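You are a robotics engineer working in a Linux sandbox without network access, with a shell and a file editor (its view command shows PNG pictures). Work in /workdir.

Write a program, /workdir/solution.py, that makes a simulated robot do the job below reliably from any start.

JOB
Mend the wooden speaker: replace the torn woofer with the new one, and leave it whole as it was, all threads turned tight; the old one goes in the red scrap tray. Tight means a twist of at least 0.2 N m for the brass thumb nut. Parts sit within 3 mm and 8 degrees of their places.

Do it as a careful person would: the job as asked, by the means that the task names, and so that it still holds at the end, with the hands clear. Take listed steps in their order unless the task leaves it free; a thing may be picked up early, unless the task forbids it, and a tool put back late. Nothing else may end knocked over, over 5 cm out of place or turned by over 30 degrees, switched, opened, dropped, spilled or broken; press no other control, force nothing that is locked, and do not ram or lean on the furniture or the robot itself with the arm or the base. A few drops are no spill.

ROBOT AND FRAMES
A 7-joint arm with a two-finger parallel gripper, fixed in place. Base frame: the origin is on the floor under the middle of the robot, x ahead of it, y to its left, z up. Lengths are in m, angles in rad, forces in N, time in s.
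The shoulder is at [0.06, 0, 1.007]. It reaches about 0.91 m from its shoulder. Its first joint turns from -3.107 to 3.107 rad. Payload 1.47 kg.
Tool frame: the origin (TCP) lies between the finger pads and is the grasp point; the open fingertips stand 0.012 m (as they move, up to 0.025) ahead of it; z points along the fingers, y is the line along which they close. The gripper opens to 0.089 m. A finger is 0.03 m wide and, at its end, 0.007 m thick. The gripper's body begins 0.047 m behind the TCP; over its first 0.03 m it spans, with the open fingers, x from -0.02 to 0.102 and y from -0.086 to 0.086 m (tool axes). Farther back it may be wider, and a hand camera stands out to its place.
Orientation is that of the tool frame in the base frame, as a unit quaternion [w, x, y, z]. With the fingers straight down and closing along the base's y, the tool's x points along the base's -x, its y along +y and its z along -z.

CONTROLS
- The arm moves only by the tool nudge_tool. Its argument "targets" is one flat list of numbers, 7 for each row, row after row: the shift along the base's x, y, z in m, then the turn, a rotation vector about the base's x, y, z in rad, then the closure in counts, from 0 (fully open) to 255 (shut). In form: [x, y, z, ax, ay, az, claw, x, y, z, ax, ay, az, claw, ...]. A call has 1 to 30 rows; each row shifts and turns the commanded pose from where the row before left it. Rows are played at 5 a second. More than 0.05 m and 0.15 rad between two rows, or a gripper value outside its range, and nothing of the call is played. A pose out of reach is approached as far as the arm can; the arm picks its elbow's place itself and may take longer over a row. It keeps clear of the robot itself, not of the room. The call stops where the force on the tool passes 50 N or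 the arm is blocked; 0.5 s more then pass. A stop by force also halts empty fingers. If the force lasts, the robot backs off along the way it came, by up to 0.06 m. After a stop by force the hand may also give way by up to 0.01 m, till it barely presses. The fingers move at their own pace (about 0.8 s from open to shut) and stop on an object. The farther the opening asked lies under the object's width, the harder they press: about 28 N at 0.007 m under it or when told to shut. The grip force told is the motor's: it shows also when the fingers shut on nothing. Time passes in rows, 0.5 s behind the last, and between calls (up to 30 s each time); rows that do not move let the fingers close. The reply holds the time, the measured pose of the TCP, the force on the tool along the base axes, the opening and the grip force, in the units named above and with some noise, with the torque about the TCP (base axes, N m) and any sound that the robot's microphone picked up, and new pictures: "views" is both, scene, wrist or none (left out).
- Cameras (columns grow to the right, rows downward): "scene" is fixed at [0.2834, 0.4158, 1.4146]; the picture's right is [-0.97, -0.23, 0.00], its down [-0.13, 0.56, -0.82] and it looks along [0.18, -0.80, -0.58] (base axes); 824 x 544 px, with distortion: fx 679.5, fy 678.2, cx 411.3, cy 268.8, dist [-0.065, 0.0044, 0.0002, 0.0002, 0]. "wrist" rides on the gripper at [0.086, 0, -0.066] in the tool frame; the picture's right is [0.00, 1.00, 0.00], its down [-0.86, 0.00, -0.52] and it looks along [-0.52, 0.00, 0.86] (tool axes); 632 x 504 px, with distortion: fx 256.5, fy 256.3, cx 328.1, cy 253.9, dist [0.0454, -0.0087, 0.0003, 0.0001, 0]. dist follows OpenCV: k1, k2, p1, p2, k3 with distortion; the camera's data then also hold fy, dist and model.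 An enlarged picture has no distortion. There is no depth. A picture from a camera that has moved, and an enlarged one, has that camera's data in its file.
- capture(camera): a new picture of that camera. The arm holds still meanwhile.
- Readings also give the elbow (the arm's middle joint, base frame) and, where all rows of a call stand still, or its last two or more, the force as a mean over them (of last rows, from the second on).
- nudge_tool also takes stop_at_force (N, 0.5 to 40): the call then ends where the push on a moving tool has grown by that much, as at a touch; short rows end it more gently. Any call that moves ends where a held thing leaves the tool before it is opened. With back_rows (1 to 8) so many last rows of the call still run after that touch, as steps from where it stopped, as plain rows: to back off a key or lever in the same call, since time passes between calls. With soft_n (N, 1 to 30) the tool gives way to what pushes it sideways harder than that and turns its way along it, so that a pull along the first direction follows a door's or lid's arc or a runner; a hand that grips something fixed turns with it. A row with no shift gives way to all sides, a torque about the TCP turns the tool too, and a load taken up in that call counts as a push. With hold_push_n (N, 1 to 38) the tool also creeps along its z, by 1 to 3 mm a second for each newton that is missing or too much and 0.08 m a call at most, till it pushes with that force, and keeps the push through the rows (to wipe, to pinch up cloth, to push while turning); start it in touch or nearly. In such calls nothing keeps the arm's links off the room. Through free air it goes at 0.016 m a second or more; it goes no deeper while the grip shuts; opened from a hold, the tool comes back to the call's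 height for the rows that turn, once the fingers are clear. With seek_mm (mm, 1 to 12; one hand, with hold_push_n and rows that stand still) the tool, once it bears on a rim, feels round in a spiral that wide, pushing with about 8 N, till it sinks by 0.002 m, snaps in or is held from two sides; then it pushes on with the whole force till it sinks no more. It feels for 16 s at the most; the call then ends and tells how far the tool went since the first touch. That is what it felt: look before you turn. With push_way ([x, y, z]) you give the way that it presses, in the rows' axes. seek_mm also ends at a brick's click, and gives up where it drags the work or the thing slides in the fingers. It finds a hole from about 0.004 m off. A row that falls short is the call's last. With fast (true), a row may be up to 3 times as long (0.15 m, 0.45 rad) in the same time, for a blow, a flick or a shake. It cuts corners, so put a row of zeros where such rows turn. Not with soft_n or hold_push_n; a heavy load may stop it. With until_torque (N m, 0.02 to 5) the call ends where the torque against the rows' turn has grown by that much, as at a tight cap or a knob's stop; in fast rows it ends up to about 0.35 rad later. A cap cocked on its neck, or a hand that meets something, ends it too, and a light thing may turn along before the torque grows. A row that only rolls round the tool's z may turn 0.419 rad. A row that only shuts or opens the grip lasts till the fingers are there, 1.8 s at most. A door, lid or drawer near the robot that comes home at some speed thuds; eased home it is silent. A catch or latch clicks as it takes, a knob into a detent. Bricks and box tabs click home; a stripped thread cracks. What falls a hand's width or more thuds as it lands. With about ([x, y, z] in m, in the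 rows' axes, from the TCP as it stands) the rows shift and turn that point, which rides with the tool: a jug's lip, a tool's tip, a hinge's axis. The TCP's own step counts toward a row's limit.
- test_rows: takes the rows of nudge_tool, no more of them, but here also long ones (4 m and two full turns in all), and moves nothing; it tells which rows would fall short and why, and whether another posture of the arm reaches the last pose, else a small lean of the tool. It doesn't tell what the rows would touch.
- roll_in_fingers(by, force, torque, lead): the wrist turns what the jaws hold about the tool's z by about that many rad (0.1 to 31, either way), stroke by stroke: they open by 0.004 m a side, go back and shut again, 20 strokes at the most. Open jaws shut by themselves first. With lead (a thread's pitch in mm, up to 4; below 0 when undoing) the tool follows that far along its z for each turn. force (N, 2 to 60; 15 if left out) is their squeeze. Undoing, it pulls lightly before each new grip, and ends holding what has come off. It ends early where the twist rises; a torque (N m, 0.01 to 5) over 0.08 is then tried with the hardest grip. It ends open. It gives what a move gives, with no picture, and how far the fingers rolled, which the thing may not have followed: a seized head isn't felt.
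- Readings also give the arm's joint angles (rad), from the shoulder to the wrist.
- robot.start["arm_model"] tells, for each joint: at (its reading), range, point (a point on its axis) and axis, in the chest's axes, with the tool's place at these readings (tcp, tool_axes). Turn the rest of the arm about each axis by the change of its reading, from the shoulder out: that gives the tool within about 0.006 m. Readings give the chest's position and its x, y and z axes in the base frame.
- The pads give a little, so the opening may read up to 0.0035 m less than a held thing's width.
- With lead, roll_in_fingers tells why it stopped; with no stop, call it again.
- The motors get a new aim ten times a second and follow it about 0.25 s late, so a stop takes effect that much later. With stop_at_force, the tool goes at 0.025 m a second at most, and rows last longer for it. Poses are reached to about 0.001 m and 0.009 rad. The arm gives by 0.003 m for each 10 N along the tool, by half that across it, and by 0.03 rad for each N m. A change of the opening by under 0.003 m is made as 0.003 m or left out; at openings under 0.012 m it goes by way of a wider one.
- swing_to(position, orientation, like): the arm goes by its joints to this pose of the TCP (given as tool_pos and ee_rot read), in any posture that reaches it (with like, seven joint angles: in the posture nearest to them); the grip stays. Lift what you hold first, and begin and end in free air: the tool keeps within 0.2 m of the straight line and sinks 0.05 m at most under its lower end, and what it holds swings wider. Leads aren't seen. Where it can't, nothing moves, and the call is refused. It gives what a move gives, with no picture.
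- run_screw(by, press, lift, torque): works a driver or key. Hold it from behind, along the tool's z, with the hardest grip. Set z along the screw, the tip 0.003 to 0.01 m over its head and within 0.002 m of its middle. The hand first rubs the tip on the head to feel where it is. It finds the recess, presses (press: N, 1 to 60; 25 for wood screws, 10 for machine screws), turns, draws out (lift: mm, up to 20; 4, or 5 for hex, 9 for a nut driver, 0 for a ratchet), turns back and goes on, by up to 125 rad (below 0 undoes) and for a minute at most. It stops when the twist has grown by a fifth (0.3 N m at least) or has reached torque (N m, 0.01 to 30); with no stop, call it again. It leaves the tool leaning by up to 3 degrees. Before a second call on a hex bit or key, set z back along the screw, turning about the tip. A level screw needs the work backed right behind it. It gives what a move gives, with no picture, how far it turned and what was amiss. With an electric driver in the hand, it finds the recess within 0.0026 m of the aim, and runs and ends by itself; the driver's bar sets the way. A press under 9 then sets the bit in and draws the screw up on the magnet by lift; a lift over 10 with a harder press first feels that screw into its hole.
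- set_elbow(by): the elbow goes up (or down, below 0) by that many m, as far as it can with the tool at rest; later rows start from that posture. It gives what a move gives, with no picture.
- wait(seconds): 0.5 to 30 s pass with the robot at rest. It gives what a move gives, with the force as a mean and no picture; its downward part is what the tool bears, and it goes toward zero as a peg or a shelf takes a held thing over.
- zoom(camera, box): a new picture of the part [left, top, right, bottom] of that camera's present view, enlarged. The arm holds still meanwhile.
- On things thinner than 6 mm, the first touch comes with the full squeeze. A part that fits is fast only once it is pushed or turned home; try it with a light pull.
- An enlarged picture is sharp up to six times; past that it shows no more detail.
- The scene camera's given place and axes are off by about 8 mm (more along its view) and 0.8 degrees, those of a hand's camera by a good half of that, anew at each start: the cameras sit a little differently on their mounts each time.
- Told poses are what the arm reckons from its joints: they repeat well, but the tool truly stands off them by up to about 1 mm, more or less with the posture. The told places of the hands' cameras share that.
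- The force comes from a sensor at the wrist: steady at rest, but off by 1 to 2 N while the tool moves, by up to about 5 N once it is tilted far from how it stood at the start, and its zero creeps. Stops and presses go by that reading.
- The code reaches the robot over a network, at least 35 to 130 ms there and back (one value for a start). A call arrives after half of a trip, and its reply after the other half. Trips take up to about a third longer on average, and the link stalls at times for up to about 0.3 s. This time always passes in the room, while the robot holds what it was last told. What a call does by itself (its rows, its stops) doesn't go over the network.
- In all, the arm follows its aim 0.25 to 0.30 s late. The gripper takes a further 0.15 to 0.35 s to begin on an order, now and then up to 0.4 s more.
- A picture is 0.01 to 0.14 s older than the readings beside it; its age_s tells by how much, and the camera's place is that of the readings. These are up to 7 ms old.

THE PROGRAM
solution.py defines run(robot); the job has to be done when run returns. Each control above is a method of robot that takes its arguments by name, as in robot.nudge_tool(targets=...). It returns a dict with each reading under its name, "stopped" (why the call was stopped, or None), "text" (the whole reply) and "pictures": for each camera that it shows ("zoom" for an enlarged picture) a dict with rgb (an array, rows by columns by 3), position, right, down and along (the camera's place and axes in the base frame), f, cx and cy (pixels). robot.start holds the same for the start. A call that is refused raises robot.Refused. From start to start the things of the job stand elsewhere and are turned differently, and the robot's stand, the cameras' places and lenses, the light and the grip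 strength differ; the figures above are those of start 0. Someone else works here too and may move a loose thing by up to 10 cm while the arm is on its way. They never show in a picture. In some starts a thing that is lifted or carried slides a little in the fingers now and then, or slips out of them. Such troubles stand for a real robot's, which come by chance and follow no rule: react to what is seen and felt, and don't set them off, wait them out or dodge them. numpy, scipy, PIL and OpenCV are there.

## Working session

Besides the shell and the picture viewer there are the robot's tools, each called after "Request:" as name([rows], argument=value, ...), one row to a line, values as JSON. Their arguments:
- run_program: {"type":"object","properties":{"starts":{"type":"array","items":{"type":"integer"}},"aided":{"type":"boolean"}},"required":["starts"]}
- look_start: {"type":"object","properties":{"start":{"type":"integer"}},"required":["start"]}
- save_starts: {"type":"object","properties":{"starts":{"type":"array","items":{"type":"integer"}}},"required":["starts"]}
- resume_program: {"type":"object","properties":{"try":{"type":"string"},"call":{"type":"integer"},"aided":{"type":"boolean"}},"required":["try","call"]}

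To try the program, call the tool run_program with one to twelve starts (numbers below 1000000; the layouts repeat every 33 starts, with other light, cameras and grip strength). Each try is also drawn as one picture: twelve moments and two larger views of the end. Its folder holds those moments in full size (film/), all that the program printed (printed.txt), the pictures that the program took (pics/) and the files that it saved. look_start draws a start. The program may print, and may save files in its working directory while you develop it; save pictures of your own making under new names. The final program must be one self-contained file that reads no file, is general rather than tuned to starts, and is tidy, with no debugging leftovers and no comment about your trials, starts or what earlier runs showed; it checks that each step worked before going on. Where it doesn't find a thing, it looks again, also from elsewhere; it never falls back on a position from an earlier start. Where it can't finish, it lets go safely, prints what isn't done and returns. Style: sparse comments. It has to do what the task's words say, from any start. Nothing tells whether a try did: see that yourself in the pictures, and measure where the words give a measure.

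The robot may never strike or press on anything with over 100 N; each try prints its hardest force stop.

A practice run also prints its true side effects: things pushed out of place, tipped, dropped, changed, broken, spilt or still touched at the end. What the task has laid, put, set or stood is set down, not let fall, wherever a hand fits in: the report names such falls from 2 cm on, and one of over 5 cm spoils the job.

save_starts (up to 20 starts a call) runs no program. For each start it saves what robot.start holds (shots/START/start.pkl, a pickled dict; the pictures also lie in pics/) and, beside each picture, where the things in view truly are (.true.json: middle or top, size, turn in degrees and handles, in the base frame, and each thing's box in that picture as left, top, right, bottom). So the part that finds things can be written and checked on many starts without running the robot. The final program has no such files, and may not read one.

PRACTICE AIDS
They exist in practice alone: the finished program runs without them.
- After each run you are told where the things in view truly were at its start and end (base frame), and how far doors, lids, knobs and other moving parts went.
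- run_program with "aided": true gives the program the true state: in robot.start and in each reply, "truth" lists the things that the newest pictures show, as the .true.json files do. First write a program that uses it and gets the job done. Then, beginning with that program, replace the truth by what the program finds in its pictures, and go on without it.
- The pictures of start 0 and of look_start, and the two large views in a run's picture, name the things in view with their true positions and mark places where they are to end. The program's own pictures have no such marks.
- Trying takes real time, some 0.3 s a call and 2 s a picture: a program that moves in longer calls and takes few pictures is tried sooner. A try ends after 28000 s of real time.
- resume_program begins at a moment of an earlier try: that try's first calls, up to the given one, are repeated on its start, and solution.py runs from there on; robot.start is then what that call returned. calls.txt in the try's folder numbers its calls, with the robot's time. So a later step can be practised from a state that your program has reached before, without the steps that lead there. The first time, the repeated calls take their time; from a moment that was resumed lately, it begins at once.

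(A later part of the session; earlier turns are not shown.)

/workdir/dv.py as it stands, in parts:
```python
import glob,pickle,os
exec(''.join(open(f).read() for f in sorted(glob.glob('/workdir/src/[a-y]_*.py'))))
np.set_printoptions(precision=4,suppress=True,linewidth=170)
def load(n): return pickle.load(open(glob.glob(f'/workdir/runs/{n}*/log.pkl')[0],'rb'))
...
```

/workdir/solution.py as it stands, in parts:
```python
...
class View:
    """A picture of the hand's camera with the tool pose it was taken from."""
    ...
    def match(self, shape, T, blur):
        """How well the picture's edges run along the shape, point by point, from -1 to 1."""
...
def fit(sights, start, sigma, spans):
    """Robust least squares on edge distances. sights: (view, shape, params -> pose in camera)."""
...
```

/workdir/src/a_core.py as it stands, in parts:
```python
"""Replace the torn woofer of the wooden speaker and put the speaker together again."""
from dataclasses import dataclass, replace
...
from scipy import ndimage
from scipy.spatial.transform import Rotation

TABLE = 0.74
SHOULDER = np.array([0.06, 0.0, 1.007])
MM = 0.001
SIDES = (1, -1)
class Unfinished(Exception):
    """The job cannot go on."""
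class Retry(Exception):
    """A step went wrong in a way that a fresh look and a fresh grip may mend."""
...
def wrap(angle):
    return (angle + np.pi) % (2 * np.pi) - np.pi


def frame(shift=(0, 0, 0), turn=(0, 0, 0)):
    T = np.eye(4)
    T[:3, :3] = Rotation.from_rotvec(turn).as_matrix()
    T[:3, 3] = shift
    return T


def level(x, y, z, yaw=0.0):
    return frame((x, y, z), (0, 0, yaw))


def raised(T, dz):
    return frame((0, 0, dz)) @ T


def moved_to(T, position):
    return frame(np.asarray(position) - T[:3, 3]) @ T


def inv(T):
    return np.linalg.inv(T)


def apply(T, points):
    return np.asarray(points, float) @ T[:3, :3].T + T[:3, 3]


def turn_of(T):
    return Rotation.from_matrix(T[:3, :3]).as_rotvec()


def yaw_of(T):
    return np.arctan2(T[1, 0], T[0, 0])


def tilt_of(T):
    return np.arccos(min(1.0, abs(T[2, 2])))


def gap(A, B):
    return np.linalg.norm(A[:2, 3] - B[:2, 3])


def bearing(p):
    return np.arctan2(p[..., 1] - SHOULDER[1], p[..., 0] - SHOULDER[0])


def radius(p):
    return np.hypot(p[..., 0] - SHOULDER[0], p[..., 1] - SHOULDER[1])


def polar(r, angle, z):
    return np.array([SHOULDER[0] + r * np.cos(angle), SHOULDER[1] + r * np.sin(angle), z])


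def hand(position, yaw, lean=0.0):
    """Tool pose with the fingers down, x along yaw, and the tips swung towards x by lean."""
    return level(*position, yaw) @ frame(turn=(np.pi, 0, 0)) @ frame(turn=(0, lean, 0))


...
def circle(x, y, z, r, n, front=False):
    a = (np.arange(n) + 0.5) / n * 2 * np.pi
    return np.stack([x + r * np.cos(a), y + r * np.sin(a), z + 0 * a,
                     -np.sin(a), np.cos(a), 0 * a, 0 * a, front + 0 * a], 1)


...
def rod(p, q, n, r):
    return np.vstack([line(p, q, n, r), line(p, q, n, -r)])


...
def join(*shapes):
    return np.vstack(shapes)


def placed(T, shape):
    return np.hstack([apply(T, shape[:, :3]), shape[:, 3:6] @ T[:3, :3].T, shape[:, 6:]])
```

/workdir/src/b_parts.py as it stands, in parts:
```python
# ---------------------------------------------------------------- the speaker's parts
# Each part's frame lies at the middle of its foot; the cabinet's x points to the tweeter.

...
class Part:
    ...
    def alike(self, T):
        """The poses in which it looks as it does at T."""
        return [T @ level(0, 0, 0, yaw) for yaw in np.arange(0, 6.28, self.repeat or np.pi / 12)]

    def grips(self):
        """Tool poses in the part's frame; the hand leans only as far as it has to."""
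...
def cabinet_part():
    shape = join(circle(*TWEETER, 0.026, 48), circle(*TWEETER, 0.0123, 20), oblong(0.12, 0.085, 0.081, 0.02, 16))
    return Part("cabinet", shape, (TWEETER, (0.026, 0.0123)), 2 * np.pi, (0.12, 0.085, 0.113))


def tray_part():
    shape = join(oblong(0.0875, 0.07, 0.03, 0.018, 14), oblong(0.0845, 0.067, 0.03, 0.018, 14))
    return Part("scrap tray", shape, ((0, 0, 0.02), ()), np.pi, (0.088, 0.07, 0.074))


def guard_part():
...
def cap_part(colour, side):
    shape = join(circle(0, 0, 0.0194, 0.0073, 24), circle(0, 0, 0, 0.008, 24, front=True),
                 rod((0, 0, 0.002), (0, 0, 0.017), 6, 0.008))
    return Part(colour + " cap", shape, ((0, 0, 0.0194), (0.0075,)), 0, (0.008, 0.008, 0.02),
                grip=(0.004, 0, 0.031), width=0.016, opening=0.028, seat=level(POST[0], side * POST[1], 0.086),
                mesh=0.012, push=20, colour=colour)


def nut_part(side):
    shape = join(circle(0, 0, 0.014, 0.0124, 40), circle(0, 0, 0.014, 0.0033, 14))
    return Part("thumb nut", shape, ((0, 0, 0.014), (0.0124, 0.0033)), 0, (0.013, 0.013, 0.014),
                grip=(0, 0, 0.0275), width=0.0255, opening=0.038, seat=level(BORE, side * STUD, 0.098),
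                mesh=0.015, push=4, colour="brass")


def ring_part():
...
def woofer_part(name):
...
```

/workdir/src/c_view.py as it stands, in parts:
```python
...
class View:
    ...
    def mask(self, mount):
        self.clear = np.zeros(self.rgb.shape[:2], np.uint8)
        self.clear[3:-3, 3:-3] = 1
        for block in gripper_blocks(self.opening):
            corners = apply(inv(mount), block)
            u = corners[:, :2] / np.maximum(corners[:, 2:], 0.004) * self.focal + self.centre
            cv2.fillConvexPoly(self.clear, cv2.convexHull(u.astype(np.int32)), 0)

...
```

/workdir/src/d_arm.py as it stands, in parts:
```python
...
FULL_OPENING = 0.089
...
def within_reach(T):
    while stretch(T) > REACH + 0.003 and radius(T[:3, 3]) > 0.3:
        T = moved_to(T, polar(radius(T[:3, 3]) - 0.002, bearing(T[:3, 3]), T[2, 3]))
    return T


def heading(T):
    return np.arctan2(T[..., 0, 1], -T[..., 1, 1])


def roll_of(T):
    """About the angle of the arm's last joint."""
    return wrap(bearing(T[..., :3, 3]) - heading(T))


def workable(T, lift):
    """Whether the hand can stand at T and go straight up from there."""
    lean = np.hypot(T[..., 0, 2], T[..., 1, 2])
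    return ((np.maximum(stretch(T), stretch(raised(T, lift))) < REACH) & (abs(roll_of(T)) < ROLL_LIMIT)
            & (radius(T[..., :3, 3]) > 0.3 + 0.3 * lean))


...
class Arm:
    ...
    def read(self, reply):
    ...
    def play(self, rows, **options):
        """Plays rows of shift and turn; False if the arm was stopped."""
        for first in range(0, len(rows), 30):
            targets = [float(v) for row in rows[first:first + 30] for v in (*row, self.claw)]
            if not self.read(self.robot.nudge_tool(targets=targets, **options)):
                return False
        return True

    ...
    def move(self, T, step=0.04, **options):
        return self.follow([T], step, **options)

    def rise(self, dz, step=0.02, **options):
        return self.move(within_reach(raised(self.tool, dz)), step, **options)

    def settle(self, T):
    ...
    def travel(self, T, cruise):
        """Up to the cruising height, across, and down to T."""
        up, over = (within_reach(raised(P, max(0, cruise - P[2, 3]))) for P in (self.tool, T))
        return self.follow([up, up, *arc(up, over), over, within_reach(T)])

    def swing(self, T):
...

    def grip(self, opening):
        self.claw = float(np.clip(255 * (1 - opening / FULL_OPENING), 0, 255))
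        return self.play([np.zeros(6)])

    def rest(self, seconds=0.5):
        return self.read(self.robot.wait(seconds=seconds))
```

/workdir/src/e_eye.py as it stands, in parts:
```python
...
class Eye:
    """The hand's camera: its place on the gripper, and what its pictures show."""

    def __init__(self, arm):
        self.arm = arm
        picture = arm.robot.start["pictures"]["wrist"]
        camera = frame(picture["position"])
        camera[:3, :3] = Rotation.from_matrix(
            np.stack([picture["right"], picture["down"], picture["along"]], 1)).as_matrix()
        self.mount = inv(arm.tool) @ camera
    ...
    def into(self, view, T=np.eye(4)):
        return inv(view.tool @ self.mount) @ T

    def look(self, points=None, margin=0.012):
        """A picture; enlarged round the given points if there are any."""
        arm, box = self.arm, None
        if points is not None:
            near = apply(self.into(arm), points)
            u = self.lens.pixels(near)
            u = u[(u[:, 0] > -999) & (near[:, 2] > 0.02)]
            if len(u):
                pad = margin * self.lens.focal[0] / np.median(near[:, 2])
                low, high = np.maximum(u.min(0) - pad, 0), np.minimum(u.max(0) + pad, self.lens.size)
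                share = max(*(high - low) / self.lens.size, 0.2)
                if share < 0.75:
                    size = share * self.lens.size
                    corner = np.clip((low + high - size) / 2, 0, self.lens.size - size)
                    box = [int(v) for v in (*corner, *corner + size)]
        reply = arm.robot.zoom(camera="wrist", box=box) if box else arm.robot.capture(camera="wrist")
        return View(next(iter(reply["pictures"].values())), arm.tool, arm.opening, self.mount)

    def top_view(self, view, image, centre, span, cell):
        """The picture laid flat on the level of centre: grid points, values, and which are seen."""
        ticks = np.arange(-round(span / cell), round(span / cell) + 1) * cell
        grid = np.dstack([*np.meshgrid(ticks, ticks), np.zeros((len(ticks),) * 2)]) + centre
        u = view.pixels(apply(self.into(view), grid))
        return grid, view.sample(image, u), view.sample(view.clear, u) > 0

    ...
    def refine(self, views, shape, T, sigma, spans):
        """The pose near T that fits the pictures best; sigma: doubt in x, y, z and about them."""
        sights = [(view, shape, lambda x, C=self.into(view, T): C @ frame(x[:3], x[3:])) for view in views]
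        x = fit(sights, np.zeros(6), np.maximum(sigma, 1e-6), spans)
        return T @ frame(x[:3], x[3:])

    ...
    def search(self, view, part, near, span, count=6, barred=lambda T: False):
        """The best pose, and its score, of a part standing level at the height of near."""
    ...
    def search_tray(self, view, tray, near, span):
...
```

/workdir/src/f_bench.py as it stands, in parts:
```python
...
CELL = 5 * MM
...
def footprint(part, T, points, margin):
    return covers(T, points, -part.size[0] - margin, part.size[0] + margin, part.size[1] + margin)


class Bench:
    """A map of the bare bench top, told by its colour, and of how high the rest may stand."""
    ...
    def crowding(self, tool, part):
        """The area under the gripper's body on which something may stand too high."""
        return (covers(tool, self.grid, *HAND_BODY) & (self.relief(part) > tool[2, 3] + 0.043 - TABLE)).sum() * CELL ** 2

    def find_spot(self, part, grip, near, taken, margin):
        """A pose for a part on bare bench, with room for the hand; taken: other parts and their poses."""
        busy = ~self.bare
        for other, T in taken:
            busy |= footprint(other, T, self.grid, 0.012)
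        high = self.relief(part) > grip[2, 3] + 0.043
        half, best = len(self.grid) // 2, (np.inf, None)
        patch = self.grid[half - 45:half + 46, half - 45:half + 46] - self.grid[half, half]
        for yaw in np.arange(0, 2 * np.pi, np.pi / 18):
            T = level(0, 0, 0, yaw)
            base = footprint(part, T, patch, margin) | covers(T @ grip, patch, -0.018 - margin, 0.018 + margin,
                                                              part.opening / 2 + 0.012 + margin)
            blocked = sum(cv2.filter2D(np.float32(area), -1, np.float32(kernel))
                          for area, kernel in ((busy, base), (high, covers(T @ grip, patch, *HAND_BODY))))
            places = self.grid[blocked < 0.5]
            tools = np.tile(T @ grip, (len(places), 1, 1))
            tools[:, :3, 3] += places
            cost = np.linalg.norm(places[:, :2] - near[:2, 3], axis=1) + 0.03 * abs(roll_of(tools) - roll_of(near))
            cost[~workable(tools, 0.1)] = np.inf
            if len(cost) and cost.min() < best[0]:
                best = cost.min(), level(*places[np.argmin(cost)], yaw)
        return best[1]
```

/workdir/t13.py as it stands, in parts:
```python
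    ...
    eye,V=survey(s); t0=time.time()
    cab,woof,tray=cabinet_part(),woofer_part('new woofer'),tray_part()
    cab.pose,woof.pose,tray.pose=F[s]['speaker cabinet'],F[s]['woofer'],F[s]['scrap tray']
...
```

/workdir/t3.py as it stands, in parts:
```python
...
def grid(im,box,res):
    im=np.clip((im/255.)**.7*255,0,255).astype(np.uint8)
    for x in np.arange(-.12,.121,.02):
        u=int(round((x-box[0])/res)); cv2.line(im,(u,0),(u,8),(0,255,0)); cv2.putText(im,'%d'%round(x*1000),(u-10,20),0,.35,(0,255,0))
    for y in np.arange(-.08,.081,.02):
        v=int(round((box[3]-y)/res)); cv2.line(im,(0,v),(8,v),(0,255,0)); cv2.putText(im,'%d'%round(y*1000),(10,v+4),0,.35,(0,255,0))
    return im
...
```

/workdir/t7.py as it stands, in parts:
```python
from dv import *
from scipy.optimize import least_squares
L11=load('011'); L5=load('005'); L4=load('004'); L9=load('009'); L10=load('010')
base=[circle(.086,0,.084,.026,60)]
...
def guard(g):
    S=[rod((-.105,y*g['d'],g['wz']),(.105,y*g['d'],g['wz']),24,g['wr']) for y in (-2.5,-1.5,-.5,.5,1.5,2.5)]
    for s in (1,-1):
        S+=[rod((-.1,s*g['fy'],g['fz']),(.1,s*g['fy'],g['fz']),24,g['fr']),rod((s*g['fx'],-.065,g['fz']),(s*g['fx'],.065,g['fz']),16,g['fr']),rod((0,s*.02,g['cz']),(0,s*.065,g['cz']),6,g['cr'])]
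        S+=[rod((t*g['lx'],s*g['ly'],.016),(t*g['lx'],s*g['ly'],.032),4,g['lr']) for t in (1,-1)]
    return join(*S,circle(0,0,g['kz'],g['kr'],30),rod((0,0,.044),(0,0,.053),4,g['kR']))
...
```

View /workdir/m.png

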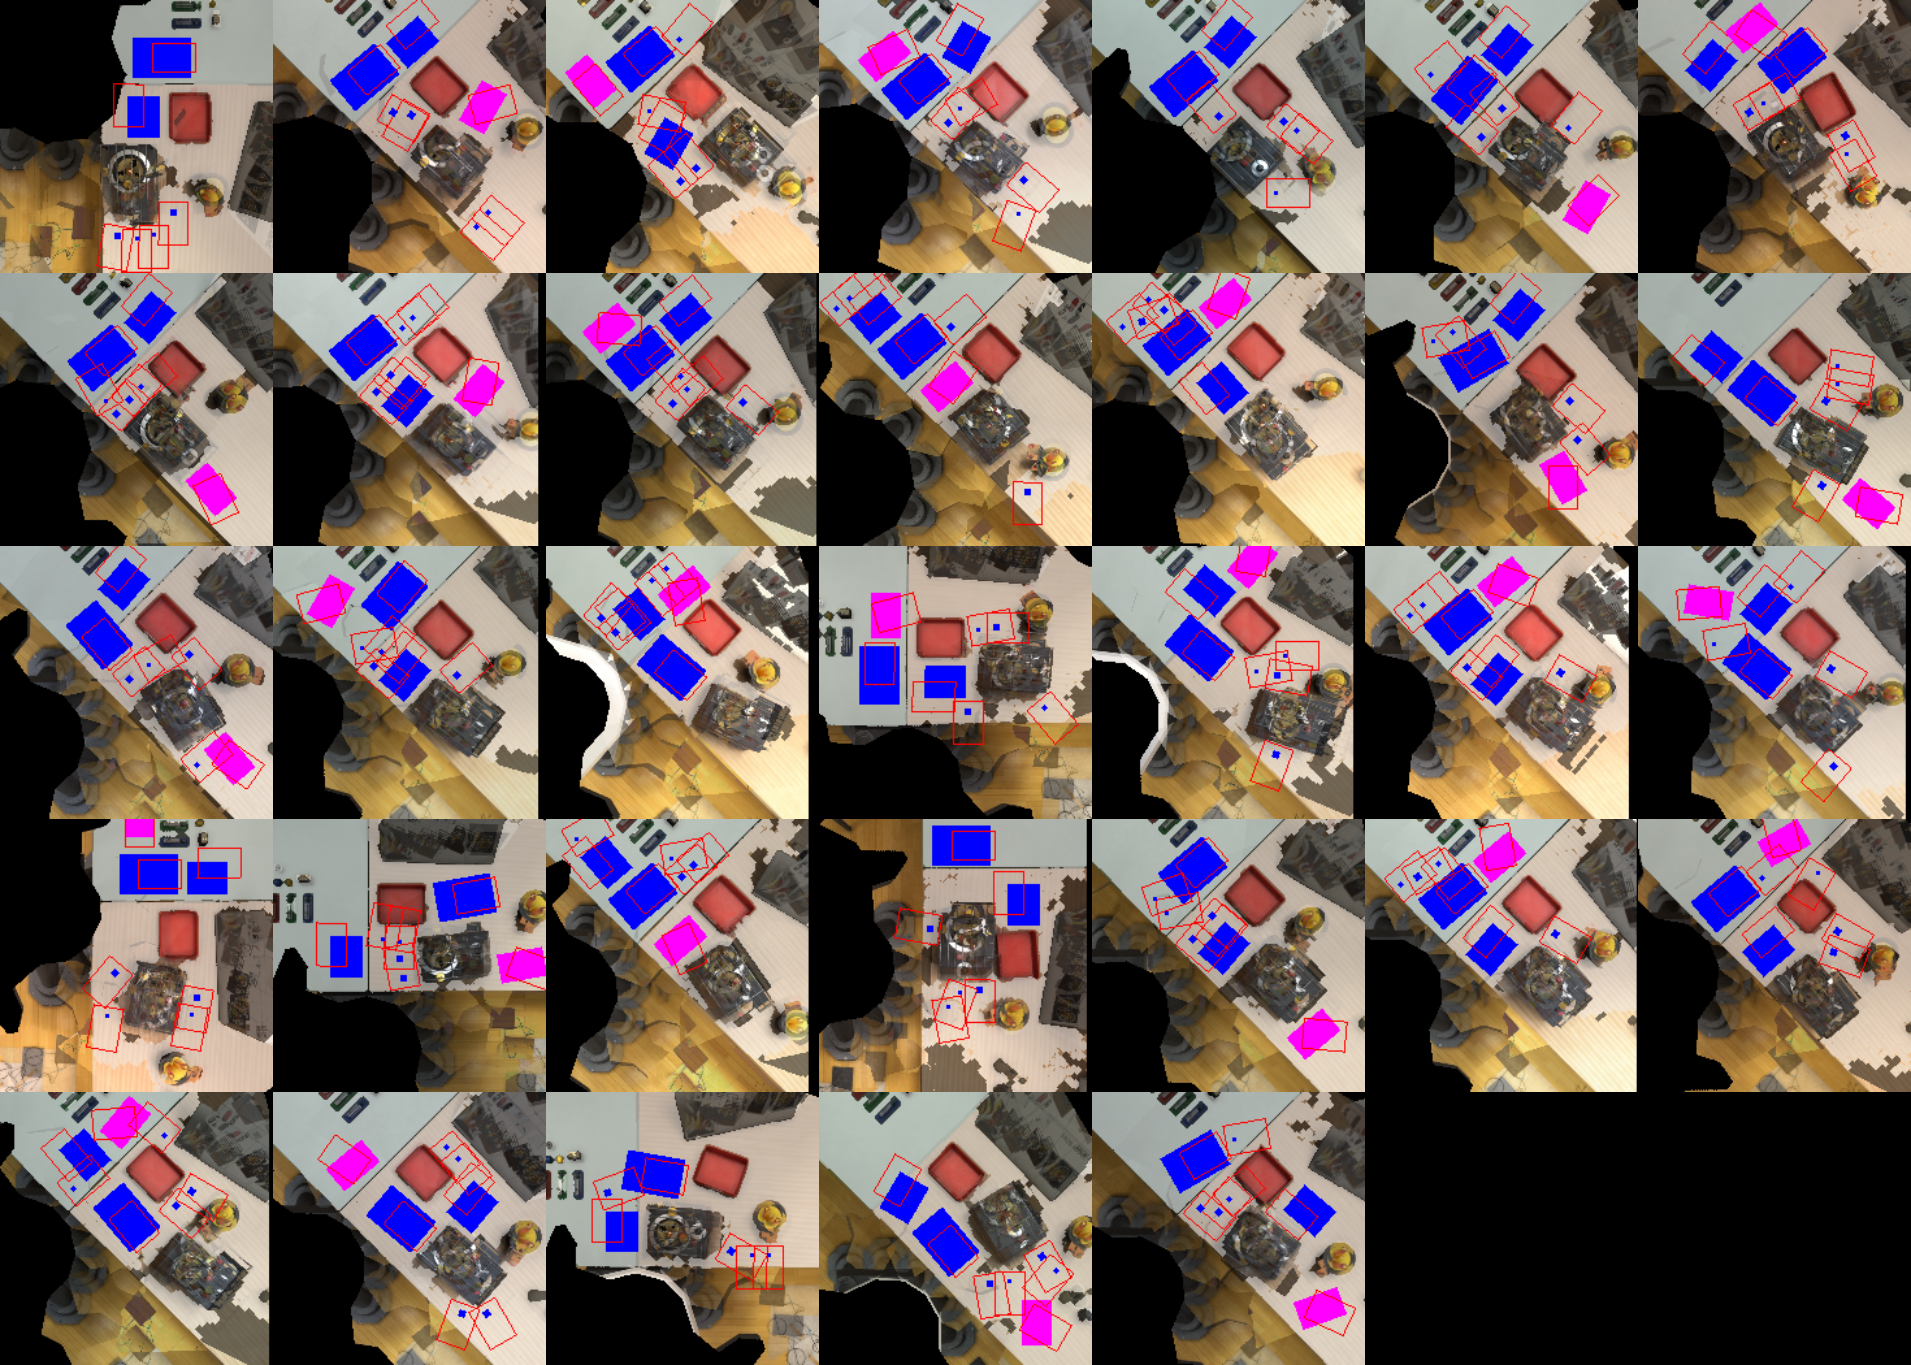

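```bash
cd /workdir
python - <<'E'
s=open('/workdir/src/f_bench.py').read()
s=s.replace("def find_spot(self, part, grip, near, taken, margin):","def find_spot(self, part, grip, near, taken, margin, farthest):")
s=s.replace("places = self.grid[blocked < 0.5]","places = self.grid[(blocked < 0.5) & (radius(self.grid) < farthest)]")
open('/workdir/src/f_bench.py','w').write(s)
s=open('/workdir/src/e_eye.py').read()
s+='''
    def calibrate(self, shape, sightings):
        """Finds the camera's true place on the hand, and a thing's pose, from several views of it."""
        corners = np.array([(0.1 * a, 0.07 * b, 0.1) for a in SIDES for b in SIDES])
        seen = [apply(self.into(view, T), corners) for view, T in sightings]
        first = sightings[0][1]
        start = np.array([0] * 6 + [*first[:2, 3], TABLE, yaw_of(first)])
        sigma = np.array([0.01] * 3 + [0.015] * 3 + [0.03, 0.03, 0.2 * MM, 0.1])

        def pose(view):
            return lambda x: inv(view.tool @ self.mount @ frame(x[:3], x[3:6])) @ level(*x[6:])

        def misses(x):
            apart = [apply(pose(view)(x), corners) - points for (view, _), points in zip(sightings, seen)]
            return np.concatenate([np.ravel(apart) / MM, (x - start) / sigma])

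        x = least_squares(misses, start, x_scale=sigma, loss="soft_l1").x
        log('calib0', x * 1000, np.abs(misses(x)[:-10]).max())  #dbg
        x = fit([(view, shape, pose(view)) for view, _ in sightings], x, sigma, np.array([2, 1, 0.7, 0.7]) * MM)
        log('calib1', x * 1000)  #dbg
        self.mount = self.mount @ frame(x[:3], x[3:6])
        return level(*x[6:])
'''
s=s.replace("        return View(next(iter(reply[\"pictures\"].values())), arm.tool, arm.opening, self.mount)",
"        keep(reply, arm, self.mount)  #dbg\n        return View(next(iter(reply[\"pictures\"].values())), arm.tool, arm.opening, self.mount)")
open('/workdir/src/e_eye.py','w').write(s)
s=open('/workdir/src/a_core.py').read()
s=s.replace("from scipy.spatial","from scipy.optimize import least_squares\nfrom scipy.spatial")
open('/workdir/src/a_core.py','w').write(s)
E
cat > src/g_job.py <<'E'


# ---------------------------------------------------------------- the job

FOUND = 0.42
ROLL_STEP = 0.415
ROLL_STOP = 2.85
THREAD = 6.5 * MM


class Job:
    def __init__(self, robot):
        self.arm = Arm(robot)
        self.eye = Eye(self.arm)
        self.cabinet, self.tray = cabinet_part(), tray_part()
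        self.torn, self.woofer = woofer_part("torn woofer"), woofer_part("new woofer")
        self.ring, self.guard = ring_part(), guard_part()
        self.nuts = [nut_part(side) for side in SIDES]
        self.caps = [cap_part("red", -1), cap_part("black", 1)]
        self.fitted = [self.torn, self.ring, *self.nuts, *self.caps, self.guard]
        self.bench = None
        self.held = None
        self.hold = None

    def steps(self):
        loose = [self.guard, *self.caps, *self.nuts, self.ring]
        return [(self.survey,), *[(self.take_off, part) for part in loose], (self.scrap, self.torn),
                *[(self.put_on, part) for part in (self.woofer, self.ring, *self.nuts, *self.caps, self.guard)]]

    # ------------------------------------------------------------ getting about

    def cruise(self):
        """A height of the TCP at which the hand and what it holds pass over the speaker."""
        tallest = 0.14 if self.guard in self.fitted else self.cabinet.size[2]
        return TABLE + tallest + 0.02 + (self.held.grip[2] if self.held else 0.027)

    def go(self, T):
        if not self.arm.travel(T, self.cruise()):
            raise Retry("the arm was stopped on its way: " + self.arm.stopped)

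    def lower(self, T, force, beyond=5 * MM):
        """Straight down until the hand bears on something; tells how far above T that was."""
        arm, near = self.arm, raised(T, 5 * MM)
        if arm.height < near[2, 3] + MM or arm.move(near, 4 * MM, stop_at_force=force):
            arm.move(raised(T, -beyond), 1.5 * MM, stop_at_force=force)
        log('lower', (arm.tool[:3, 3] - T[:3, 3]) * 1000, brief(arm))  #dbg
        return arm.height - T[2, 3]

    def viewpoint(self, part, yaw):
        place = part.pose[:3, 3]
        T = hand((*place[:2], self.cruise()), yaw) @ frame((0.45 * part.size[0] - 0.055, 0, 0))
        if workable(T, 0):
            return T
        return within_reach(hand(polar(radius(place) - 0.12, bearing(place), self.cruise() + 0.03),
                                 bearing(place), 0.6))

    # ------------------------------------------------------------ finding

    def speaker(self):
        """The cabinet with what is on it, as one thing to look for."""
        shapes = [placed(part.seat, part.shape) for part in self.fitted if part in (self.ring, self.guard)]
        return replace(self.cabinet, shape=join(self.cabinet.shape, *shapes))

    def marks(self):
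        """The sharp edges by which the cabinet's place is measured."""
        shapes = [circle(*TWEETER, 0.026, 48), circle(*TWEETER, 0.0123, 20)]
        shapes += [circle(a * 0.107, b * 0.072, 0.092, 0.0032, 10) for a in SIDES for b in SIDES
                   if self.guard not in self.fitted]
        for nut in self.nuts:
            x, y, z = nut.seat[:3, 3]
            bare = join(rod((x, y, z + 0.002), (x, y, 0.111), 8, 0.003), circle(x, y, 0.113, 0.002, 10))
            shapes.append(placed(nut.seat, nut.shape) if nut in self.fitted else bare)
        if self.torn in self.fitted:
            shapes.append(circle(BORE, 0, 0.0843, 0.04, 60))
        elif self.woofer not in self.fitted:
            shapes.append(circle(BORE, 0, 0.082, 0.0468, 60))
        return join(*shapes)

    def on_cabinet(self, T):
        return bool(footprint(self.cabinet, self.cabinet.pose, T[:3, 3], 0.01))

    def sweep(self, bearings, reach=0.43):
        views = []
        for angle in sorted(bearings, reverse=bool(bearing(self.arm.tool[:3, 3]) > np.mean(bearings))):
            if abs(angle) < 2.3:
                self.go(hand(polar(reach, angle, TABLE + 0.34), angle, 0.72))
                views.append(self.eye.look())
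        return views

    def spot_in(self, views, part, barred=lambda T: False):
        found = [(None, 0.0)]
        for view in views:
            middle = polar(0.6, bearing(view.tool[:3, 3]), TABLE)
            if part is self.tray:
                found.append(self.eye.search_tray(view, part, middle, 0.45))
            else:
                found.append(self.eye.search(view, part, middle, 0.45, barred=barred))
        T, score = max(found, key=lambda f: f[1])
        log('spot_in', part.name, pp(T), round(score, 2))  #dbg
        return T if score > FOUND else None

    def survey(self):
        arm, scene = self.arm, self.arm.robot.start["pictures"]["scene"]
        eye, way = np.array(scene["position"]), np.array(scene["along"])
        middle, here = bearing(eye + way * (TABLE - eye[2]) / way[2]), bearing(arm.tool[:3, 3])
        arm.swing(hand(polar(0.43, here, TABLE + 0.34), here, 0.72))
        views, missing, measured = [], "the cabinet", False
        for offsets, reach in (((-1, -0.5, 0, 0.5, 1), 0.43), ((-1.45, -0.25, 0.75, 1.45), 0.38),
                               ((-2, -0.75, 0.25, 1.25, 2), 0.5)):
            views += self.sweep(middle + np.array(offsets), reach)
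            if not measured:
                self.cabinet.pose = self.spot_in(views, self.speaker())
                measured = self.cabinet.pose is not None and self.calibrate()
            if not measured:
                continue
            for view in views:
                view.mask(self.eye.mount)
            self.tray.pose = self.spot_in(views, self.tray)
            self.woofer.pose = self.spot_in(views, self.woofer, self.on_cabinet)
            if self.tray.pose is None or self.woofer.pose is None:
                missing = "the scrap tray" if self.tray.pose is None else "the new woofer"
                continue
            self.bench = Bench(self.eye, views, self.tray, [self.cabinet, self.tray, self.woofer])
            if any(self.plan_spots(margin) for margin in ((0.02,) if len(views) <= 5 else (0.02, 0.012, 0.006))):
                return
            missing = "room to lay the parts aside"
        raise Unfinished(missing + " was not found")

    def calibrate(self):
        speaker, sightings = self.speaker(), []
        shape = join(self.marks(), placed(self.ring.seat, self.ring.shape[:-68]),
                     placed(self.guard.seat, self.guard.shape))
        for k, roll in enumerate((-0.8, -2.3, 2.3, 0.8)):
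            place = speaker.pose[:3, 3]
            T = hand((*place[:2], TABLE + 0.215), bearing(place) - roll) @ frame((0, 0.035 * (-1) ** k, 0))
            self.go(within_reach(T))
            self.arm.rest()
            view = self.eye.look(apply(speaker.pose, speaker.shape[:, :3]), 0.02)
            T, score = self.eye.search(view, speaker, place, 0.13, count=10)
            if T is not None:
                T = self.eye.refine([view], speaker.shape, T, [0.01] * 3 + [0.02] * 3, np.array([5, 3, 2, 1]) * MM)
                score = self.eye.score(view, speaker, T)
            log('calib view', pp(T), round(score, 2), self.arm.joints)  #dbg
            if score > FOUND:
                speaker.pose = level(*T[:2, 3], TABLE, yaw_of(T))
                sightings = [(v, P) for v, P in sightings if gap(P, T) < 0.04] + [(view, T)]
        if len(sightings) < 3:
            return False
        self.cabinet.pose = self.eye.calibrate(shape, sightings)
        for view, _ in sightings:  #dbg
            self.track_cabinet(view)  #dbg
        return True

    def plan_spots(self, margin):
        taken = [(thing, thing.pose) for thing in self.bench.things]
        for part in (self.guard, self.ring, self.woofer, *self.nuts, *self.caps):
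            if part is self.woofer:
                grip = self.choose_grip(part)[0]
                if tilt_of(grip) < 0.01:
                    continue
            else:
                grip = self.seat_grip(part)
            part.spot = self.bench.find_spot(part, grip, self.seat(part) @ grip, taken, margin, 0.69)
            log('spot', part.name, pp(part.spot), margin)  #dbg
            if part.spot is None:
                return False
            taken.append((part, part.spot))
        return True

    def seat(self, part):
        return self.cabinet.pose @ part.seat

    def track_cabinet(self, view):
        old = self.cabinet.pose
        T = self.eye.refine([view], self.marks(), old, (MM, MM, MM, 0, 0, 0.01), np.array([1.5, 0.8, 0.6]) * MM)
        log('cabinet', diff(old, T), round(float(view.match(self.marks(), self.eye.into(view, T))), 2),  #dbg
            round(self.eye.score(view, self.speaker(), T), 2))  #dbg

    def locate(self, part, yaw):
        """Looks closely at a part that stands on the bench, and hunts for it if it has gone."""
        for _ in range(5):
            self.go(self.viewpoint(part, yaw))
            self.arm.rest()
            view = self.eye.look(apply(part.pose, part.shape[:, :3]), 0.02)
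            near = (*part.pose[:2, 3], TABLE)
            if part is self.tray:
                T, score = self.eye.search_tray(view, part, near, 0.1)
            else:
                T, score = self.eye.search(view, part, near, 0.025)
            log('locate', part.name, pp(T), round(score, 2), diff(part.pose, T))  #dbg
            if score < FOUND:
                self.hunt(part)
                continue
            T = level(*T[:2, 3], TABLE, yaw_of(T))
            old, part.pose = part.pose, min(part.alike(T), key=lambda P: abs(wrap(yaw_of(P) - yaw_of(part.pose))))
            if gap(old, T) < 0.012:
                return
        raise Unfinished(f"the {part.name} was not found")

    def hunt(self, part):
        raise Unfinished(f"the {part.name} was not found")

    # ------------------------------------------------------------ gripping

    def seat_grip(self, part):
        for grip in part.grips():
            if workable(self.seat(part) @ grip, part.mesh + 0.02):
                return grip
        raise Unfinished(f"the place of the {part.name} is out of reach")

    def choose_grip(self, part, goals=(), lift=0.03):
        """A grip, the pose to take the part in and the goal for it, with the most room for the hand."""
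        poses = [part.pose] if part in self.fitted else part.alike(part.pose)
        options, least = [], None
        for rank, grip in enumerate(part.grips()):
            if least is not None and tilt_of(grip) > least + 0.01:
                break
            for goal in [T for T in goals if workable(T @ grip, lift)] if goals else [None]:
                for pose in [T for T in poses if workable(T @ grip, 0.03 + part.mesh * (part in self.fitted))]:
                    least = tilt_of(grip)
                    ends = [T @ grip for T in (pose, goal) if T is not None]
                    cost = 0.1 * rank + 0.05 * abs(roll_of(ends[0]) - roll_of(ends[-1]))
                    cost += 2000 * sum(self.bench.crowding(T, part) for T in ends)
                    options.append((cost, grip, pose, goal))
        return min(options, key=lambda option: option[0])[1:] if options else (None, None, None)

    def holding(self):
        return self.held is not None and -0.005 < self.arm.opening - self.held.width < 0.004

    def grasp(self, part, grip):
        arm, tool = self.arm, part.pose @ grip
        arm.set_claw(part.opening)
        self.go(raised(tool, 0.03))
        arm.settle(raised(tool, 0.03))
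        if not arm.move(tool, 5 * MM, stop_at_force=5):
            raise Retry(f"the fingers met something over the {part.name}")
        arm.settle(tool)
        arm.grip(0)
        self.held, self.hold = part, inv(arm.tool) @ part.pose
        log('grasp', part.name, diff(tool, arm.tool), round(tilt_of(grip), 2), brief(arm))  #dbg
        if not self.holding():
            raise Retry(f"the fingers missed the {part.name}")
        self.hold = frame((0, -apply(self.hold, part.grip)[1], 0)) @ self.hold

    def lift(self, height):
        part = self.held
        self.arm.rise(0.012, 2 * MM)
        log('lift', brief(self.arm))  #dbg
        if not (self.holding() and self.arm.rise(max(height - 0.012, 0.005), 6 * MM) and self.holding()):
            raise Retry(f"the {part.name} did not come along")
        if part in self.fitted:
            self.fitted.remove(part)

    def check_hold(self, also=()):
        """Measures how the part sits in the fingers; tells how far that is from what was thought."""
        part, old = self.held, self.arm.tool @ self.hold
        if not self.holding():
            raise Retry(f"the {part.name} has slipped out of the fingers")
        view = self.eye.look(np.vstack([apply(old, part.shape[:, :3]), *also]), 0.012)
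        if part.repeat:
            T = self.eye.refine([view], part.shape, old, [4 * MM] * 3 + [0.06] * 3, np.array([4, 2, 1, 0.6]) * MM)
        else:
            T = self.eye.refine([view], part.shape, old, [MM, 0.3 * MM, MM, 0, 0.03, 0], np.array([2, 1, 0.5]) * MM)
        log('hold', part.name, diff(old, T), round(self.eye.score(view, part, T), 2), truth(part, T))  #dbg
        if part.repeat:
            self.hold = inv(view.tool) @ T
        return view, np.abs(apply(T, part.shape[:, :3]) - apply(old, part.shape[:, :3])).max()

    def let_go(self):
        arm, part = self.arm, self.held
        part.pose = arm.tool @ self.hold
        arm.grip(part.opening)
        self.held = None
        arm.rise(0.03, 0.01)

    def set_down(self, goal):
        part = self.held
        self.go(raised(goal, 0.05) @ inv(self.hold))
        self.check_hold()
        short = self.lower(goal @ inv(self.hold), 3.5)
        if not self.holding() or not -4 * MM < short < 8 * MM:
            raise Retry(f"the {part.name} did not come down on the bench")
        self.let_go()
        part.pose = goal

    # ------------------------------------------------------------ threads

    def stroke(self, way, most, **options):
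        """Turns the gripped nut as far as the wrist goes, following the thread; way 1 undoes."""
        arm, before = self.arm, self.arm.joints[6]
        count = int(min(ROLL_STOP + way * before, most) / ROLL_STEP)
        arm.play([(0, 0, way * ROLL_STEP * PITCH / (2 * np.pi), 0, 0, way * ROLL_STEP)] * count, **options)
        log('stroke', count, arm.tool[:3, 3], brief(arm))  #dbg
        return way * (before - arm.joints[6])

    def spin(self, nut, way, angle, **options):
        arm = self.arm
        while angle > ROLL_STEP:
            if ROLL_STOP + way * arm.joints[6] < min(angle, 2.0):
                arm.set_claw(nut.opening)
                count = int((ROLL_STOP - way * arm.joints[6]) / ROLL_STEP)
                arm.play([np.zeros(6)] * 3 + [(0, 0, 0, 0, 0, -way * ROLL_STEP)] * count)
                arm.grip(0)
            turned = self.stroke(way, angle, **options)
            if arm.stopped or turned < 0.1:
                return
            angle -= turned

    def unscrew(self, nut):
        arm = self.arm
        self.spin(nut, 1, 2 * np.pi * (THREAD / PITCH + 0.3))
        for _ in range(3):
            arm.read(arm.robot.roll_in_fingers(by=-20, lead=-PITCH / MM, force=30))
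            log('undo', arm.tool[:3, 3], brief(arm))  #dbg
            if "come off" in arm.stopped:
                arm.grip(0)
                return
        raise Retry("a thumb nut does not come off")

    def screw_down(self, nut):
        arm = self.arm
        self.spin(nut, -1, 2 * np.pi * (THREAD / PITCH - 0.6), until_torque=0.15)
        for _ in range(3):
            arm.read(arm.robot.roll_in_fingers(by=14, lead=PITCH / MM, force=30, torque=0.32))
            log('tighten', arm.tool[:3, 3], brief(arm))  #dbg
            if arm.stopped:
                return
        raise Retry("a thumb nut does not come tight")

    # ------------------------------------------------------------ the steps

    def pull_out(self, part, grip):
        part.pose = self.seat(part)
        self.go(self.viewpoint(part, heading(part.pose @ grip)))
        self.arm.rest()
        view = self.eye.look(apply(self.cabinet.pose, self.marks()[:, :3]))
        self.track_cabinet(view)
        part.pose = self.seat(part)
        self.inspect(part, view)  #dbg
        self.grasp(part, grip)
        if part in self.nuts:
            hold = self.hold
            self.unscrew(part)
            self.hold = hold
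        self.lift(part.mesh + 0.01)
        self.check_hold()  #dbg

    def take_off(self, part):
        self.pull_out(part, self.seat_grip(part))
        self.set_down(part.spot)

    def scrap(self, part):
        tray = self.tray
        self.locate(tray, bearing(tray.pose[:3, 3]))
        part.pose = self.seat(part)
        grip, _, goal = self.choose_grip(part, [T @ level(-0.0165, 0, 0.004) for T in tray.alike(tray.pose)], 0.05)
        self.pull_out(part, grip)
        self.set_down(goal)

    def fetch(self, part):
        for _ in range(3):
            grip, pose, _ = self.choose_grip(part, [self.seat(part)], part.mesh + 0.02)
            self.locate(part, bearing(part.pose[:3, 3]) if grip is None else heading(pose @ grip))
            grip, pose, _ = self.choose_grip(part, [self.seat(part)], part.mesh + 0.02)
            if grip is not None and tilt_of(grip) < tilt_of(self.seat_grip(part)) + 0.06:
                part.pose = pose
                self.grasp(part, grip)
                self.check_hold()  #dbg
                self.lift(0.02)
                return
            self.bring_near(part)
        raise Unfinished(f"the {part.name} could not be brought within reach")

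    def bring_near(self, part):
        grip, part.pose, _ = self.choose_grip(part)
        taken = [(other, other.pose) for other in (*self.bench.things, self.guard, self.ring, *self.nuts, *self.caps)
                 if other is not part]
        for margin in (0.02, 0.012, 0.006):
            spot = self.bench.find_spot(part, grip, self.seat(part) @ grip, taken, margin, 0.69)
            if spot is not None:
                break
        self.grasp(part, grip)
        self.lift(0.02)
        self.set_down(spot)

    def inspect(self, part, view):
        seat = self.seat(part)
        if part.repeat:
            T = self.eye.refine([view], part.shape, seat, [3 * MM] * 3 + [0.05] * 3, np.array([3, 1.5, 0.7]) * MM)
        else:
            T = self.eye.refine([view], part.shape, seat, (0.2 * MM, 0.2 * MM, 5 * MM, 0, 0, 0),
                                np.array([3, 1.5, 0.7]) * MM)
        log('inspect', part.name, diff(seat, T), round(self.eye.score(view, part, T), 2), truth(part, T))  #dbg

    def put_on(self, part):
        arm = self.arm
        self.fetch(part)
        self.go(raised(self.seat(part), part.mesh + 0.012) @ inv(self.hold))
        for _ in range(3):
            arm.settle(raised(self.seat(part), part.mesh + 0.008) @ inv(self.hold))
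            view, change = self.check_hold([apply(self.cabinet.pose, self.marks()[:68, :3])])
            self.track_cabinet(view)
            if change < 1.5 * MM:
                break
        home = self.seat(part) @ inv(self.hold)
        arm.settle(raised(home, part.mesh + 0.003))
        if part in self.nuts:
            self.lower(raised(home, THREAD), 3.5)
            self.screw_down(part)
        else:
            self.lower(home, 4)
            arm.move(raised(home, -0.012), 1.5 * MM, stop_at_force=part.push)
            log('push', (arm.tool[:3, 3] - home[:3, 3]) * 1000, brief(arm))  #dbg
        self.let_go()
        self.fitted.append(part)
        part.pose = self.seat(part)
        self.go(self.viewpoint(part, heading(home)))
        arm.rest()
        view = self.eye.look(apply(part.pose, part.shape[:, :3]), 0.03)
        self.inspect(part, view)


def run(robot):
    job = Job(robot)
    for step, *parts in job.steps():
        step(*parts)
E
python - <<'E'
s=open('/workdir/src/d_arm.py').read()
old=s[s.index("    def grip("):s.index("    def rest(")]
new='''    def set_claw(self, opening):
        """The opening for the moves to come."""
        self.claw = float(np.clip(255 * (1 - opening / FULL_OPENING), 0, 255))

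    def grip(self, opening):
        self.set_claw(opening)
        return self.play([np.zeros(6)])

'''
s=s.replace(old,new); open('/workdir/src/d_arm.py','w').write(s)
E
cat > src/z_dev.py <<'E'


import pickle, traceback, time
np.set_printoptions(precision=2, suppress=True, linewidth=200)
DEV = dict(calls=0, t=0.0, truth=None, views=[], n=0)
RESUME = None
STOP = None
def log(*a):
    with open('log.txt', 'a') as f: print('%4d %5.0f' % (DEV['calls'], DEV['t']), *a, file=f)
def pp(T):
    return 'none' if T is None else '(%.4f %.4f %.4f y%.1f t%.1f)' % (*T[:3, 3], np.degrees(yaw_of(T)), np.degrees(tilt_of(T)))
def diff(A, B):
    if A is None or B is None: return 'none'
    D = inv(A) @ B
    return '[%.2f %.2f %.2f mm | %.1f %.1f %.1f deg]' % (*D[:3, 3] * 1000, *np.degrees(turn_of(D)))
def brief(arm):
    skip = ('tool_pos','ee_rot','joint angles','elbow','chest','joints allow','t:','ft_force','torque:','gripper_width','finger_force','mean force')
    txt = ' | '.join(l for l in arm.text.split('\n') if not l.startswith(skip))
    txt = txt.replace('the force on the tool changed by as much as was asked; the commanded pose now lies on the row\'s line, as far along as the tool got', 'FORCE')
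    return 'w%.4f F%s T%s j7 %.2f %s' % (arm.opening, arm.force, arm.torque, arm.joints[6], txt)
def truth(part, T):
    key = {'new woofer': 'woofer', 'red cap': 'red terminal cap', 'black cap': 'black terminal cap', 'thumb nut': 'brass thumb nut'}.get(part.name, part.name)
    L = [x for x in DEV['truth'] or [] if x['name'] == key and 'centre' in x]
    if not L or T is None: return ''
    c = apply(T, (0.0165 if 'woofer' in key else 0, 0, part.size[2] / 2))
    x = min(L, key=lambda x: np.linalg.norm(c - x['centre']))
    return 'true-est %s yaw %.1f tilt %s' % ((x['centre'] - c) * 1000, np.degrees(wrap(np.radians(x['yaw']) - yaw_of(T))), x['tilt'])
def keep(reply, arm, mount):
    P = dict(next(iter(reply['pictures'].values())))
    P['rgb'] = cv2.imencode('.png', np.ascontiguousarray(P['rgb'], np.uint8))[1]
    job = DEV.get('job')
    P.update(tool=arm.tool, opening=arm.opening, mount=mount, call=DEV['calls'], truth=reply.get('truth'),
             held=job.held and job.held.name, hold=job.hold, cabinet=job.cabinet.pose)
    with open('views.pkl', 'ab') as f: pickle.dump(P, f)
class Proxy:
    def __init__(s, robot): s.r = robot; s.start = robot.start; s.Refused = robot.Refused
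    def __getattr__(s, name):
        def call(**k):
            DEV['calls'] += 1
            r = getattr(s.r, name)(**k)
            if 't' in r: DEV['t'] = r['t']
            if r.get('truth'): DEV['truth'] = r['truth']
            st = r.get('stopped') or ''
            heard = [l for l in r['text'].split('\n') if 'heard' in l]
            if heard or (st and 'as much as was asked' not in st): log('   !', name, st[:150], *heard)
            return r
        return call
def parts_of(job): return [job.cabinet, job.tray, job.torn, job.woofer, job.ring, job.guard, *job.nuts, *job.caps]
def save_state(job, k):
    P = parts_of(job)
    S = dict(parts=[(p.pose, p.spot) for p in P], fitted=[P.index(p) for p in job.fitted], mount=job.eye.mount, claw=job.arm.claw,
             bench={a: b for a, b in job.bench.__dict__.items() if a not in ('things', 'grid')} if job.bench else None, calls=DEV['calls'], start=job.arm.robot.start)
    pickle.dump(S, open('state%02d.pkl' % k, 'wb'))
def load_state(robot, path):
    S = pickle.load(open(path, 'rb'))
    robot.start = S['start']; job = Job(robot); P = parts_of(job)
    for p, (pose, spot) in zip(P, S['parts']): p.pose, p.spot = pose, spot
    job.fitted = [P[i] for i in S['fitted']]; job.eye.mount = S['mount']; job.arm.claw = S['claw']
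    job.bench = Bench.__new__(Bench); job.bench.__dict__.update(S['bench']); job.bench.things = [job.cabinet, job.tray, job.woofer]
    job.bench.grid = job.eye.top_view(job.eye.lens, job.eye.lens.rgb, np.array([*SHOULDER[:2], TABLE]), 0.95, CELL)[0]
    DEV['calls'] = S['calls']; job.arm.rest()
    return job
def run(robot):
    robot = Proxy(robot)
    first = 0
    if RESUME: first = RESUME[1]; job = load_state(robot, '/workdir/runs/%s/state%02d.pkl' % RESUME)
    else: job = Job(robot)
    DEV['job'] = job
    try:
        for k, (step, *parts) in enumerate(job.steps()):
            if k < first: continue
            if k: save_state(job, k)
            if STOP is not None and k >= STOP: break
            log('== step', k, step.__name__, *[p.name for p in parts])
            (job.attempt(step, *parts) if hasattr(job, 'attempt') else step(*parts))
        log('== end'); print('done')
    except Exception as e:
        log(traceback.format_exc()); print('FAILED', repr(e))
    if hasattr(job, 'withdraw') and STOP is None: job.withdraw()
E
cat > build.sh <<'E'
#!/bin/bash
# build.sh final | dev [STOP] [run_folder step]
cd /workdir
if [ "$1" = final ]; then cat src/[a-y]_*.py | grep -v '#dbg$' > solution.py
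else cat src/[a-z]_*.py > solution.py
  [ -n "$2" ] && sed -i "s/^STOP = None/STOP = $2/" solution.py
  [ -n "$3" ] && sed -i "s/^RESUME = None/RESUME = ('$3', $4)/" solution.py
fi
python -m py_compile solution.py && wc -l solution.py
E
chmod +x build.sh; ./build.sh dev 2; sed -i "s/^exec(''.join/log=lambda *a: None\nkeep=log\nexec(''.join/" dv.py
```

```text
1223 solution.py
```

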